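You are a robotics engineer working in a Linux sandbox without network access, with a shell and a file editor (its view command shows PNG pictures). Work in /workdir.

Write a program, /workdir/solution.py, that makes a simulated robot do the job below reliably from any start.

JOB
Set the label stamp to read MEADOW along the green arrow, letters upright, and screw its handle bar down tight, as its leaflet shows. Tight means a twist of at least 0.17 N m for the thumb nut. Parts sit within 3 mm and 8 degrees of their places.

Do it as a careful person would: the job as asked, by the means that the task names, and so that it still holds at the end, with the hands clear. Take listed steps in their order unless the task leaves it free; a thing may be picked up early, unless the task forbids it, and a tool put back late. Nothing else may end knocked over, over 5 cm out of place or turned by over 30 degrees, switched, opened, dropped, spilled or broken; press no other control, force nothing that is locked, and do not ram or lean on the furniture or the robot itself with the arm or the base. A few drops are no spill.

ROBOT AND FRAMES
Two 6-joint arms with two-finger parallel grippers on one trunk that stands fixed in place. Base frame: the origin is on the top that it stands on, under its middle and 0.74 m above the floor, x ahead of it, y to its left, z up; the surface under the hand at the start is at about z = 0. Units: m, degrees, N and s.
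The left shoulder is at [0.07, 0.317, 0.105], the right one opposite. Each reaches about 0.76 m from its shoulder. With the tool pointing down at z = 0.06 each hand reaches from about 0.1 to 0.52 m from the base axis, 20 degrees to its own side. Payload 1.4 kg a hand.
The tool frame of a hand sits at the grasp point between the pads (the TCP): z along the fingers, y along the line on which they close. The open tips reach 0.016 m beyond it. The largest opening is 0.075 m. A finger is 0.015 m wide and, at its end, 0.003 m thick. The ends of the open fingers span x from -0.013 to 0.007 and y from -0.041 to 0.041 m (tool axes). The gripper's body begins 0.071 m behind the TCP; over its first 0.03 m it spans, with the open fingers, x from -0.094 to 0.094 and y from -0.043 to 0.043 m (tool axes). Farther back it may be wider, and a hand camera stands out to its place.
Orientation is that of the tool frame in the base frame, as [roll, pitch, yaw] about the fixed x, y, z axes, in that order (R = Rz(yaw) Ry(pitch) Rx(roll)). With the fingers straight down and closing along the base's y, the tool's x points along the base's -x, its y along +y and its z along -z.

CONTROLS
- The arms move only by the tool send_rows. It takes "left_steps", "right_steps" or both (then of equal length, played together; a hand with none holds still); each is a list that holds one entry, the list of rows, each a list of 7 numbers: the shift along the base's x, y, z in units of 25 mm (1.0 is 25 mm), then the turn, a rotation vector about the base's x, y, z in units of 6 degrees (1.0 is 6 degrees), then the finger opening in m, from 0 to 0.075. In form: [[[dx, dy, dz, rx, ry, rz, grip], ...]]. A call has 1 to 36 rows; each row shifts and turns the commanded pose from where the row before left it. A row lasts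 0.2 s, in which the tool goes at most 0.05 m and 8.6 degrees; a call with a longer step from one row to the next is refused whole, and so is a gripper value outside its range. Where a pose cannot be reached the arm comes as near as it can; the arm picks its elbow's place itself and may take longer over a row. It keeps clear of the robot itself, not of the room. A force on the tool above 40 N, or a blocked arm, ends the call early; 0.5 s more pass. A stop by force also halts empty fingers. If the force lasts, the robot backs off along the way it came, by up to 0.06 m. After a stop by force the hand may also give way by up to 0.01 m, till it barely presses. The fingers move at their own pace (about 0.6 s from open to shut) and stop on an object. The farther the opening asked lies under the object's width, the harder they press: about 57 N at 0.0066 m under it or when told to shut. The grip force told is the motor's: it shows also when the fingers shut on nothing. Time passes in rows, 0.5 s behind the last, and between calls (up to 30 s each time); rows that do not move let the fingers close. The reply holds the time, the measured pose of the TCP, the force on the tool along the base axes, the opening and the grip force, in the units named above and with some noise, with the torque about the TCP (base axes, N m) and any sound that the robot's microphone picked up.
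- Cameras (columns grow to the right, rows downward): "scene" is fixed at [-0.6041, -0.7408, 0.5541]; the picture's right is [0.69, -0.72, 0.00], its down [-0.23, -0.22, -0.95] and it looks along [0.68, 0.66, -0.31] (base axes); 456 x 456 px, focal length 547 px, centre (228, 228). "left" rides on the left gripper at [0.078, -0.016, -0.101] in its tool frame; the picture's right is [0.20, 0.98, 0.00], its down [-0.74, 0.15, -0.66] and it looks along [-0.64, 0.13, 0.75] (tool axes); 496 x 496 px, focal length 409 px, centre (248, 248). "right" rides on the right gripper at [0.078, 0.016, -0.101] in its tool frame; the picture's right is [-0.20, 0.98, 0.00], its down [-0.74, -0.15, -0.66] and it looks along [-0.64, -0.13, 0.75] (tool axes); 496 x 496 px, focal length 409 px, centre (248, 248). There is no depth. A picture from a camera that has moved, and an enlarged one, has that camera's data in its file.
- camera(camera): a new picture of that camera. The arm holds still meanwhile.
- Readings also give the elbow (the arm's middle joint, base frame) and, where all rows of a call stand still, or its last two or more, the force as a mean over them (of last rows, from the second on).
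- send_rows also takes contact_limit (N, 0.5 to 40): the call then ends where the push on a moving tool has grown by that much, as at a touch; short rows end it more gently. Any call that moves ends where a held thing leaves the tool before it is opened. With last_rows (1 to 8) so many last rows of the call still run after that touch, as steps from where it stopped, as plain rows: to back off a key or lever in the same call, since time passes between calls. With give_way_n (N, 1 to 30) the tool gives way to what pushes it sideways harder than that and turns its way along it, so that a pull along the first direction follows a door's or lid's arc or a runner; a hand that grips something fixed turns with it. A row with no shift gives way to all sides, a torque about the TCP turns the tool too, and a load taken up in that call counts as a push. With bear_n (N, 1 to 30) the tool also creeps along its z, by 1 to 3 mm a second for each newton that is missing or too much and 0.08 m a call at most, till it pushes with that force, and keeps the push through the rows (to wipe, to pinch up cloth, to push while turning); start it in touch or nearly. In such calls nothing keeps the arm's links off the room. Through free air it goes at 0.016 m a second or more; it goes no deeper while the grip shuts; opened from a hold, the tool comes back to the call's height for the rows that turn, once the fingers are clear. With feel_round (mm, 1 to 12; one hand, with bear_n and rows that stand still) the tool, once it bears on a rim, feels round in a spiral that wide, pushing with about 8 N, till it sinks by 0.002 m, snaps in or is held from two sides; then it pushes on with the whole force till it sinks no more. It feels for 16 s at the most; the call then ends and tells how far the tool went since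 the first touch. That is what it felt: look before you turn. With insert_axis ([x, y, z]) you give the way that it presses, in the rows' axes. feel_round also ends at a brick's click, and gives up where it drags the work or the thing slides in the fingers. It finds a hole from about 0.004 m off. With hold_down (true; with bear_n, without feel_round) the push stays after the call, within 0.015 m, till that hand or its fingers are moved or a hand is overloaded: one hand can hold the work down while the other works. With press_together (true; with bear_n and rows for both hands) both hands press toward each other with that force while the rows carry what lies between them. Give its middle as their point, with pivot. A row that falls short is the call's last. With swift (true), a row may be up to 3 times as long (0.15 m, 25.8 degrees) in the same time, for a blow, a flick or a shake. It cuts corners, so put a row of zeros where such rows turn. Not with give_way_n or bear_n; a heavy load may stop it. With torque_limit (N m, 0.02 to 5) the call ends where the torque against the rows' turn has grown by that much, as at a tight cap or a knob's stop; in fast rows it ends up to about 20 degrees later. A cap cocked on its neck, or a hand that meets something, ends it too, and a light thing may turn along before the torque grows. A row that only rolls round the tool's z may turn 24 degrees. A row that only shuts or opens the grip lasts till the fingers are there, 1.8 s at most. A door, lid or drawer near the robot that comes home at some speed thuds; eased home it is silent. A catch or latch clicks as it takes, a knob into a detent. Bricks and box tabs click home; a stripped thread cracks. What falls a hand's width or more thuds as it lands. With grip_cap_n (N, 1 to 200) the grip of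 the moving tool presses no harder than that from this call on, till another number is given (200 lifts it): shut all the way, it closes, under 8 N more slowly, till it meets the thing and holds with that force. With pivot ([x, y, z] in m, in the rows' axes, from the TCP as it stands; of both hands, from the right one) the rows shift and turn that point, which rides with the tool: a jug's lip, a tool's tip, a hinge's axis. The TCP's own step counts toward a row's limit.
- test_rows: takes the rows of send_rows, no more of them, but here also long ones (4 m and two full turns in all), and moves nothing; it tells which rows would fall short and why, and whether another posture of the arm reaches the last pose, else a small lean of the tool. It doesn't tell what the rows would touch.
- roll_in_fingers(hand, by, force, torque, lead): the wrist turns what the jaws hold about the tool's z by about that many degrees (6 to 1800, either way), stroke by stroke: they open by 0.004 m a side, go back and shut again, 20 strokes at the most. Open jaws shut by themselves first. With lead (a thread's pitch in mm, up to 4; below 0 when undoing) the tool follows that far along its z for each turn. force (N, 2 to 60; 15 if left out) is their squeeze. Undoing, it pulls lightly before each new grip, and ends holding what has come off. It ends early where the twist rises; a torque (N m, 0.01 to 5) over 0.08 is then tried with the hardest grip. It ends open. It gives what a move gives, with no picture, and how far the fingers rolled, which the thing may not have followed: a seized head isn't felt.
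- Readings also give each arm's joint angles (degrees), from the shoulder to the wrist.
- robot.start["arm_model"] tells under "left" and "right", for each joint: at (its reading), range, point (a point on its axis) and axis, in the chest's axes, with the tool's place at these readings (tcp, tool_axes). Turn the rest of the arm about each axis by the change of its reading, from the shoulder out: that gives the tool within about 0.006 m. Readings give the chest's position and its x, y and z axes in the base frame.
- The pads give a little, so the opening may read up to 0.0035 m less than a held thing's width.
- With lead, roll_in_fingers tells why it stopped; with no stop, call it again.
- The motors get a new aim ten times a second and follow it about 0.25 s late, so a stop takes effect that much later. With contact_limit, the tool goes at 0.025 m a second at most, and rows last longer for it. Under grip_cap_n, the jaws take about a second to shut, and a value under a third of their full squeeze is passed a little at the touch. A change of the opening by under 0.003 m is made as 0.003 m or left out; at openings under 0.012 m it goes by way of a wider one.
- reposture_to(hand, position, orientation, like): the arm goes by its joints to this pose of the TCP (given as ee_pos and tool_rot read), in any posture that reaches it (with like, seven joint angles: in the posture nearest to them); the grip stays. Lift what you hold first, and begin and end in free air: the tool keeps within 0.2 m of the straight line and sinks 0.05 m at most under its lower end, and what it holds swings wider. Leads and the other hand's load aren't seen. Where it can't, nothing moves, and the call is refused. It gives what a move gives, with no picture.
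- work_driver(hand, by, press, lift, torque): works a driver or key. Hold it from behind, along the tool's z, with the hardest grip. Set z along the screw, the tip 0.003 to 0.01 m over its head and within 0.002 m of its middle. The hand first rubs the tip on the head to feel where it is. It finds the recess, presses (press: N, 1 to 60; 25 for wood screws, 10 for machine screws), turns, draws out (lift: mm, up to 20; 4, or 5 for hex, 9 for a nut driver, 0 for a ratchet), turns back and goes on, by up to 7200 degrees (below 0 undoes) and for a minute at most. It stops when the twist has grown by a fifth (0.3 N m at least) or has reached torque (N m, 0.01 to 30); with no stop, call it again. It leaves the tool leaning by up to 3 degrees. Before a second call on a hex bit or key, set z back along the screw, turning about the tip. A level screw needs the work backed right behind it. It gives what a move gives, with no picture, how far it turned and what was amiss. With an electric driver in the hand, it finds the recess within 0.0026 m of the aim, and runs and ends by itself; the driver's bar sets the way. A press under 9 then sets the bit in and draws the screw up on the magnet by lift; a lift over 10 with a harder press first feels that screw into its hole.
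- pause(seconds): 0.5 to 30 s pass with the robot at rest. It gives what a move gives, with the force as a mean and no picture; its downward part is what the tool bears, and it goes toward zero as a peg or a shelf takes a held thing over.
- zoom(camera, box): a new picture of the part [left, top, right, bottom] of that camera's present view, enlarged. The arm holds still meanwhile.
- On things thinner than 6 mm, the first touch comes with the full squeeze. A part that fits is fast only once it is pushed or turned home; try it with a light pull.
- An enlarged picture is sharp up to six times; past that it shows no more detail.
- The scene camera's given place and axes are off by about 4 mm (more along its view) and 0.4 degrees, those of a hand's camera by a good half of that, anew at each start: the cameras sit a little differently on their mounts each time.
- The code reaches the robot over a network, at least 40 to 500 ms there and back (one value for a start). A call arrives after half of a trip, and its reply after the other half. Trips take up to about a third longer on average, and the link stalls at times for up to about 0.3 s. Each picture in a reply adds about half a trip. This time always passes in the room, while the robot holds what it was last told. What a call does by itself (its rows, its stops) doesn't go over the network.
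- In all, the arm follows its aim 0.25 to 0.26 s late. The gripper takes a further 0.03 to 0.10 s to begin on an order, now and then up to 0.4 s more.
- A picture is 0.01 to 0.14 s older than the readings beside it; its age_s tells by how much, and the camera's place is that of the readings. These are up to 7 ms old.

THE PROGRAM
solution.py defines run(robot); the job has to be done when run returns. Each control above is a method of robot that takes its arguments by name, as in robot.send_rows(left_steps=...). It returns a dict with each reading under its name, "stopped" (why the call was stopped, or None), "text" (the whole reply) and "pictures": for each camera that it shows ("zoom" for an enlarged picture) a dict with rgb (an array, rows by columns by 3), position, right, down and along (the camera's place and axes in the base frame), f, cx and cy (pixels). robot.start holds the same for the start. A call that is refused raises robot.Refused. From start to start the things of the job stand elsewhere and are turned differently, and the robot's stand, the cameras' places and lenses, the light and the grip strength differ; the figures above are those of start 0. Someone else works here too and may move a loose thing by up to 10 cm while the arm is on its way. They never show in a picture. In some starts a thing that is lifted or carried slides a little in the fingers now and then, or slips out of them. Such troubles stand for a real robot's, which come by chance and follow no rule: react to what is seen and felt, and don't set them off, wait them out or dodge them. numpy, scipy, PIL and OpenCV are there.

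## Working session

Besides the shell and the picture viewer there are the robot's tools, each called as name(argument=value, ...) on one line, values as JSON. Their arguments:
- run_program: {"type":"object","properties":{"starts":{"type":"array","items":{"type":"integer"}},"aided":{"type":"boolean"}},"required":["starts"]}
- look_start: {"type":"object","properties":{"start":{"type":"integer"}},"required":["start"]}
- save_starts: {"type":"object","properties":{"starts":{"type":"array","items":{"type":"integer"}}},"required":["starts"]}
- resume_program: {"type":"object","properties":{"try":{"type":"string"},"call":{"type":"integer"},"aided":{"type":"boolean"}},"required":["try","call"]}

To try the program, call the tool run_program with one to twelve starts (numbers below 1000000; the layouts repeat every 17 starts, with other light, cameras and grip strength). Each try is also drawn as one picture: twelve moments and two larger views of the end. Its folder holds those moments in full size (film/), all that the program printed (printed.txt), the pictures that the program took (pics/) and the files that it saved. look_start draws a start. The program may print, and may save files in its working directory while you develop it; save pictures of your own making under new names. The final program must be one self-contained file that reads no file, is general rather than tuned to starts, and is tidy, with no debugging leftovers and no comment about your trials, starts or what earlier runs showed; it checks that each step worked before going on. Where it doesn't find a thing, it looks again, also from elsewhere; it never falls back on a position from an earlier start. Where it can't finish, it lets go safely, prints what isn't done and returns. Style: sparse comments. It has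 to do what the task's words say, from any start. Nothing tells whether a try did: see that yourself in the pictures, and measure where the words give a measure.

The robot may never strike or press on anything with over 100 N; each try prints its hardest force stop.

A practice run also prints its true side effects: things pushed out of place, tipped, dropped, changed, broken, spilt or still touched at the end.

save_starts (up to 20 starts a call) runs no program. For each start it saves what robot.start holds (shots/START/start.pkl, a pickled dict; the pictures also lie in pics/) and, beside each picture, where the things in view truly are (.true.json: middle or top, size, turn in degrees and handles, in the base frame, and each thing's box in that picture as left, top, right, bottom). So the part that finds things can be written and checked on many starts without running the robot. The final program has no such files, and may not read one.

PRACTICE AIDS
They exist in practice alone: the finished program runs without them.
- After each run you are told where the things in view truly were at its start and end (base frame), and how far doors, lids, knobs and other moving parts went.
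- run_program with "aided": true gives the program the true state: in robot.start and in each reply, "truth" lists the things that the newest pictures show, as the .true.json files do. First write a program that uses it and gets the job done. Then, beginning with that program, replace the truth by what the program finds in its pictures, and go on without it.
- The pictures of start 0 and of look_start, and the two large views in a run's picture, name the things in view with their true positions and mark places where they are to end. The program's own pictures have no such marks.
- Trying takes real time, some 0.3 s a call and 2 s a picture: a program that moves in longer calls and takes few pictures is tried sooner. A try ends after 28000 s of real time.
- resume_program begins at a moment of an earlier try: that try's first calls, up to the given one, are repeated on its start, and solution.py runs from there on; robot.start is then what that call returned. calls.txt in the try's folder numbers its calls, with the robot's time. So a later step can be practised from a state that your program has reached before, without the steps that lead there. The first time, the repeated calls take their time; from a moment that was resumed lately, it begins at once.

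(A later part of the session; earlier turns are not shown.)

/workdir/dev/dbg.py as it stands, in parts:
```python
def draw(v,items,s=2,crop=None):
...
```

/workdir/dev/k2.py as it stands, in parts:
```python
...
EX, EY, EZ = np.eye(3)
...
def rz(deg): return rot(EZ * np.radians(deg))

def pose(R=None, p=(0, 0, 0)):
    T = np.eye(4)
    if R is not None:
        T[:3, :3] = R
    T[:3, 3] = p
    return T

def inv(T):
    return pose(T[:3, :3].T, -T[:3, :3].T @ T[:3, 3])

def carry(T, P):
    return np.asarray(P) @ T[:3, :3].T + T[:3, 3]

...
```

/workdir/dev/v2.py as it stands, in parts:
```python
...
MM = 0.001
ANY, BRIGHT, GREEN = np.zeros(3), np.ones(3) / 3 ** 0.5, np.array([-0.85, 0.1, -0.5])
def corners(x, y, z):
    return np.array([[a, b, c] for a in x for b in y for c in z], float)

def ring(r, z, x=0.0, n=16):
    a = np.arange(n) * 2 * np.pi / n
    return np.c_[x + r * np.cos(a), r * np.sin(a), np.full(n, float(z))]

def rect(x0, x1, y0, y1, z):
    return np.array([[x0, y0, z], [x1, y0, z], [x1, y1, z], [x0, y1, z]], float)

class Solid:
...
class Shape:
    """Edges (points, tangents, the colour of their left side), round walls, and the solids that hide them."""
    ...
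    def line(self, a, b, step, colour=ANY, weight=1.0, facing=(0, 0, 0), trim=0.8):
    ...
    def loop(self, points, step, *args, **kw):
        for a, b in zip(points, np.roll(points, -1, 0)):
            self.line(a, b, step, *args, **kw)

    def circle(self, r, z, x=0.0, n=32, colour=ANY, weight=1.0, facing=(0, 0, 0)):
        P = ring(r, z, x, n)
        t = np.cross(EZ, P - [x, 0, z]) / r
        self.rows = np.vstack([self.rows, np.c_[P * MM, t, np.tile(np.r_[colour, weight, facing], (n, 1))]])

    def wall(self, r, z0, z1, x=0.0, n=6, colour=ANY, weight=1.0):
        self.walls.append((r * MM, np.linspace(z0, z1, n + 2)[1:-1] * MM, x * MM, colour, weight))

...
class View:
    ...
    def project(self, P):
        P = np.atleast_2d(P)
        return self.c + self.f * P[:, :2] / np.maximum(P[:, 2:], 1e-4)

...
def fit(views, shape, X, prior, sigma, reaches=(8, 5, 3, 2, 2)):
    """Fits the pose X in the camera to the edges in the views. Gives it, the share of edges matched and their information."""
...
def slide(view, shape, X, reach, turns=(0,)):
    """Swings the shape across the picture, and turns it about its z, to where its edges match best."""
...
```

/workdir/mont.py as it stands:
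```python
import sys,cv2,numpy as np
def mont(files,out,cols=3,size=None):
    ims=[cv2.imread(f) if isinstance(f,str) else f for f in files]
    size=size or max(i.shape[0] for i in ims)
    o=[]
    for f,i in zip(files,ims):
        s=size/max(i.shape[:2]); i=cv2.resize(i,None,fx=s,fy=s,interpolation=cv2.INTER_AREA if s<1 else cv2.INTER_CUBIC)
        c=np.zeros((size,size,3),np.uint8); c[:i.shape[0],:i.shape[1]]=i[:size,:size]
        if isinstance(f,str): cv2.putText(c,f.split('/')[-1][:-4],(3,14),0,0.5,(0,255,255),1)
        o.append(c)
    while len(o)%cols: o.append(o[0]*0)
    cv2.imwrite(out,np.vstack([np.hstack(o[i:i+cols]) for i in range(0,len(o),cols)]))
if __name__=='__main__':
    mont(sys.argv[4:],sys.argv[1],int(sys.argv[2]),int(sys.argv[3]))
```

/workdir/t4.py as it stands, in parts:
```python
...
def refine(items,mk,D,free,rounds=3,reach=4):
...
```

View /workdir/m1.png

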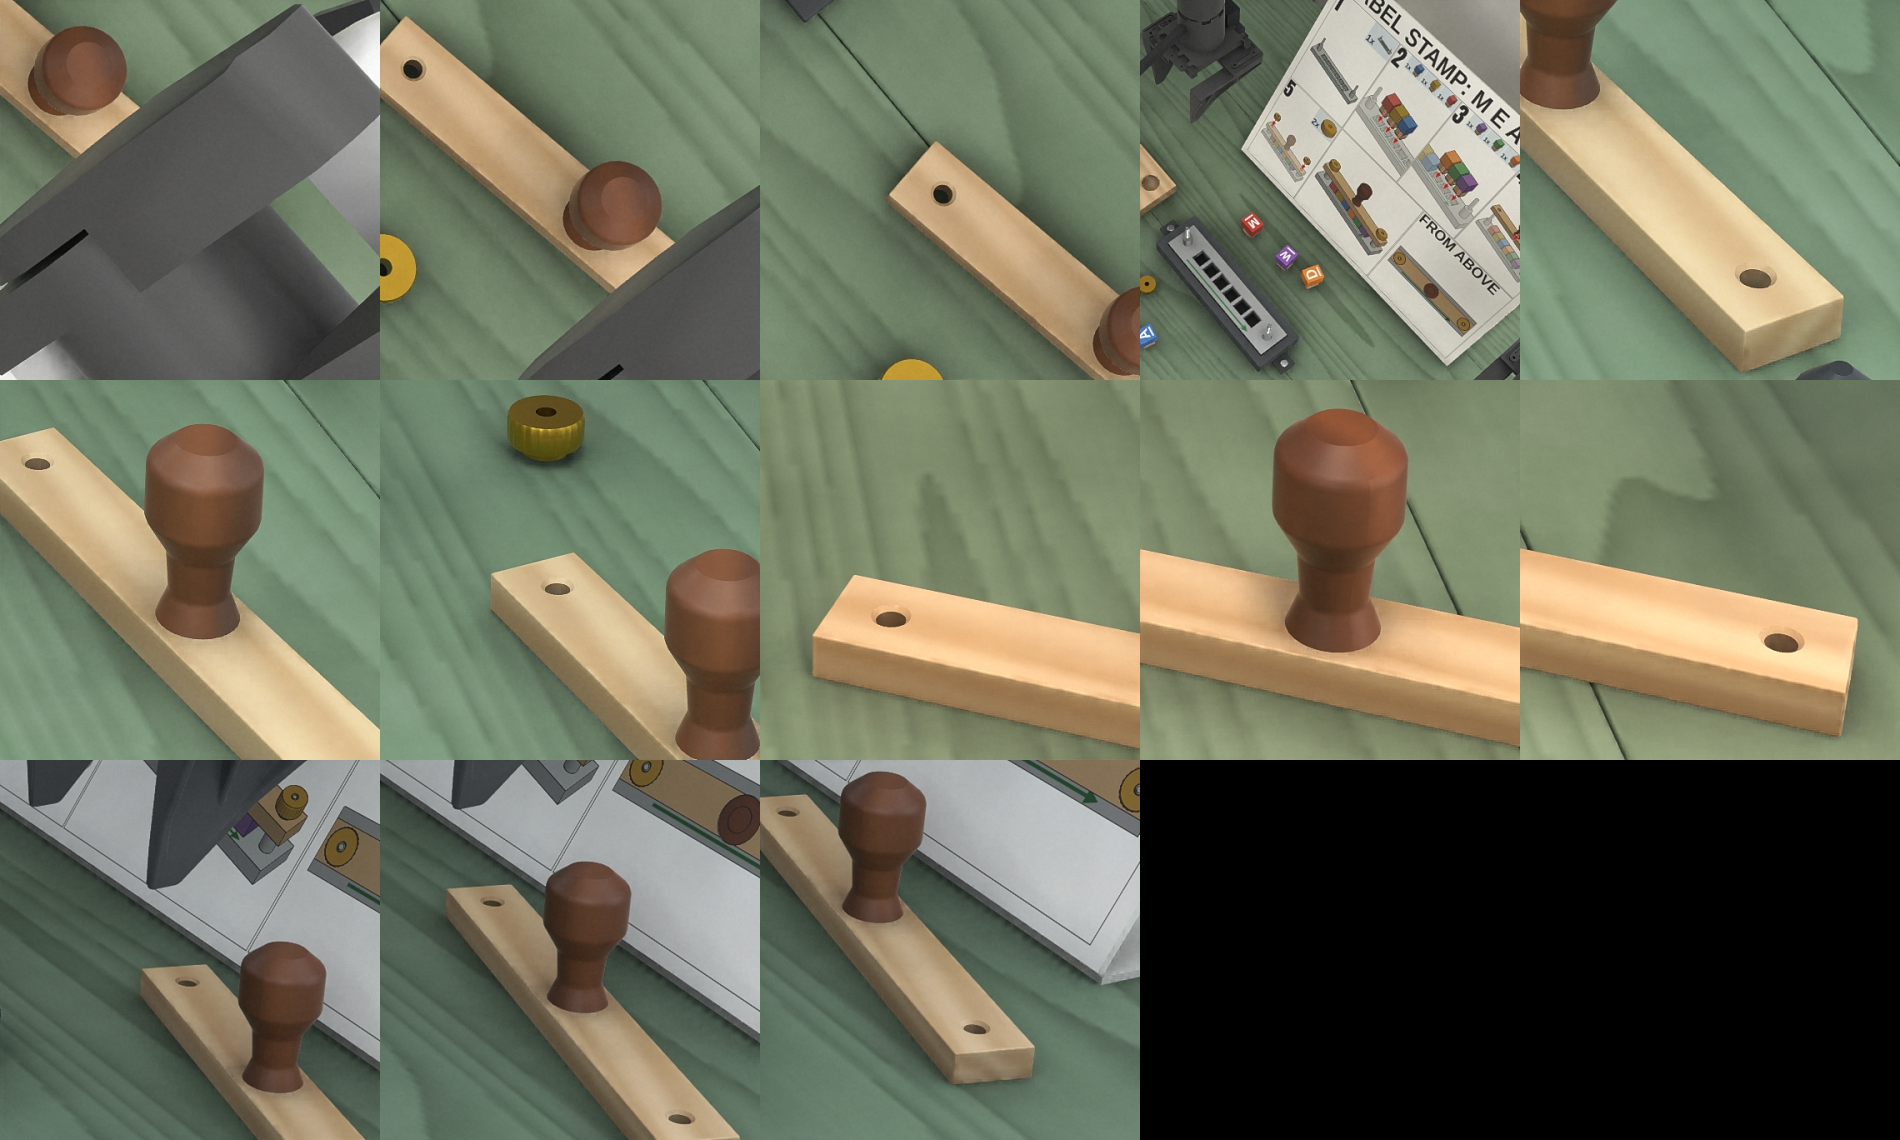

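```bash
cd /workdir && cat > t13.py <<'EOF'
exec(open('t4.py').read().split("if __name__")[0])
def bar_shape(d):
    s=Shape(); t=d['t']
    s.loop(rect(-100,100,-15,15,t),3,facing=EZ); s.loop(rect(-100,100,-15,15,0),3)
    for x,y,_ in rect(-100,100,-15,15,0): s.line((x,y,0),(x,y,t),2)
    for x in(-85,85): s.circle(d['hr'],t-d['hz'],x,20,-BRIGHT,facing=EZ)
    s.circle(d['fr'],t,0,30); s.wall(d['kr'],d['k0'],d['k1'],n=10); s.circle(d['tr'],64,0,20,weight=.5); s.circle(d['kr'],d['k0'],0,30,weight=.5); s.circle(d['kr'],d['k1'],0,30,weight=.5); s.wall(d['nr'],23,30,n=4)
    s.solids=[Solid(corners((-100,100),(-15,15),(0,t))[[0,2,4,6]].tolist()+corners((-100,100),(-15,15),(0,t-d['hz']))[[1,3,5,7]].tolist()),Solid(np.r_[ring(d['fr'],t),ring(8,34)]),Solid(np.r_[ring(9,34,n=24),ring(d['kr'],d['k0'],n=24),ring(d['kr'],d['k1'],n=24),ring(d['tr'],64,n=24)])]
    return s
D={'t':12,'hr':3.5,'hz':1.2,'fr':11,'kr':14.5,'k0':42,'k1':57,'tr':8,'nr':8}
S=bar_shape(D); items=[]
for s in (5,2,16,12):
    L=pickle.load(open(f'runs/005_start{s}/log.pkl','rb'))
    F=[(t,View(c)) for t,P,c in L if t['name']=='handle bar']; t=F[0][0]; V=[f[1] for f in F]
    X=inv(V[0].told)@pose(rz(t['yaw']),[*t['centre'][:2],0])
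    X,sc=slide(V[1],S,X,80)
    X,sh,_=fit(V,S,X,X,[.01]*3+[.005]*3,(14,10,6,4,3,2)); print(s,sc,sh); items.append([V,X])
D=refine(items,bar_shape,D,list(D),5,7); S=bar_shape(D)
ims=[draw(v,[(S,X)]) for V,X in items[1:] for v in V[1:2]]
for s in (5,1,4):
    st=pickle.load(open(f'shots/{s}/start.pkl','rb')); import json
    tr=json.load(open(f'shots/{s}/pics/000_scene.true.json')); tr=tr if isinstance(tr,list) else list(tr.values())[0]
    t=[t for t in tr if t['name']=='stamp leaflet'][0]; v=View(st['pictures']['scene']); X=inv(v.told)@pose(rz(t['yaw']),[*t['centre'][:2],0])
    im=cv2.resize(v.rgb[...,::-1],None,fx=2,fy=2)
    for P in ([[-210,-96.5,0],[210,-96.5,0],[210,38,265],[-210,38,265]],[[-210,-96.5,0],[210,-96.5,0],[210,96.5,0],[-210,96.5,0]]):
        cv2.polylines(im,[np.int32((v.project(carry(X,np.array(P)*MM))+.5)*2)],True,(255,0,255),1)
    ims.append(im)
mont(ims,'m1.png',3,600)
EOF
python3 t13.py
```

```text
5 0.5710976573043908 0.46331738437001596
2 0.8103987333560082 0.6263940520446096
16 0.8069640781028603 0.7657894736842106
12 0.8088979187037549 0.7676272225628449
{'t': 11.73, 'hr': 3.51, 'hz': 0.93, 'fr': 11.12, 'kr': 14.75, 'k0': 41.47, 'k1': 56.83, 'tr': 7.94, 'nr': 8.0}
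{'t': 11.41, 'hr': 3.52, 'hz': 0.88, 'fr': 11.21, 'kr': 14.83, 'k0': 40.82, 'k1': 56.47, 'tr': 7.93, 'nr': 8.0}
{'t': 11.1, 'hr': 3.52, 'hz': 0.89, 'fr': 11.21, 'kr': 14.81, 'k0': 40.29, 'k1': 56.27, 'tr': 7.99, 'nr': 8.0}
{'t': 10.94, 'hr': 3.52, 'hz': 0.88, 'fr': 11.16, 'kr': 14.81, 'k0': 40.2, 'k1': 56.25, 'tr': 8.02, 'nr': 8.0}
{'t': 10.89, 'hr': 3.53, 'hz': 0.84, 'fr': 11.16, 'kr': 14.83, 'k0': 40.23, 'k1': 56.12, 'tr': 7.97, 'nr': 8.0}
sd [ 0.02  0.03  0.03  0.04  0.03  0.14  0.12  0.09 31.62]Traceback (most recent call last):
  File "/workdir/t13.py", line 23, in <module>
    t=[t for t in tr if t['name']=='stamp leaflet'][0]; v=View(st['pictures']['scene']); X=inv(v.told)@pose(rz(t['yaw']),[*t['centre'][:2],0])
                  ^^
TypeError: 'float' object is not iterable
```

View /workdir/m1.png

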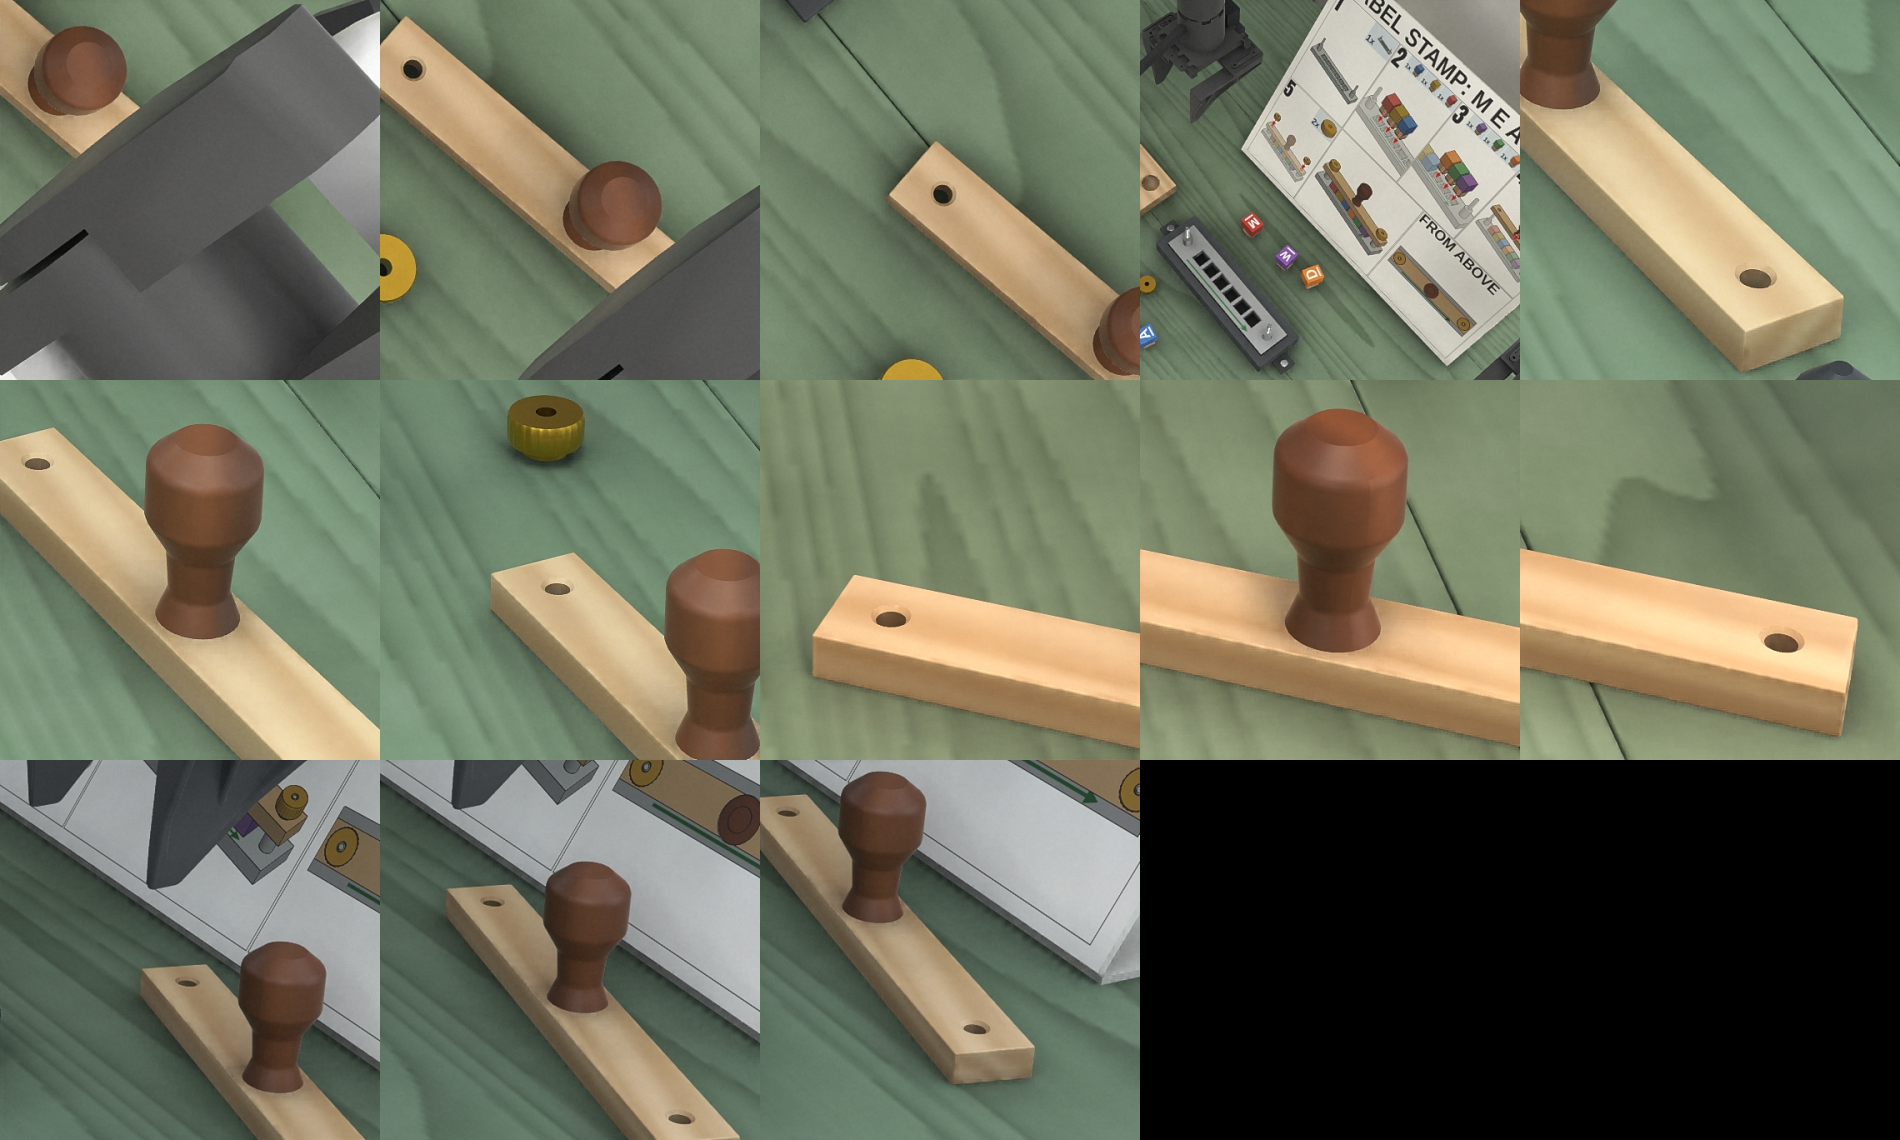

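```bash
cd /workdir && head -c 300 shots/5/pics/000_scene.true.json; sed -i "s/tr=tr if isinstance(tr,list) else list(tr.values())\[0\]/tr=[x for x in tr.values() if isinstance(x,list)][0]/" t13.py && python3 t13.py | tail -2
```

```text
{"time_s": 0.0, "things": [{"name": "letter block", "centre": [0.389, 0.112, 0.017], "size": [0.02, 0.024, 0.034], "yaw": -179.0, "tilt": 0, "foot_top_z": [0.0, 0.034], "box": [265, 145, 281, 164]}, {"name": "letter block", "centre": [0.125, 0.169, 0.017], "size": [0.02, 0.024, 0.034], "yaw": 179.0,{'t': 10.89, 'hr': 3.53, 'hz': 0.84, 'fr': 11.16, 'kr': 14.83, 'k0': 40.23, 'k1': 56.12, 'tr': 7.97, 'nr': 8.0}
sd [ 0.02  0.03  0.03  0.04  0.03  0.14  0.12  0.09 31.62]
```

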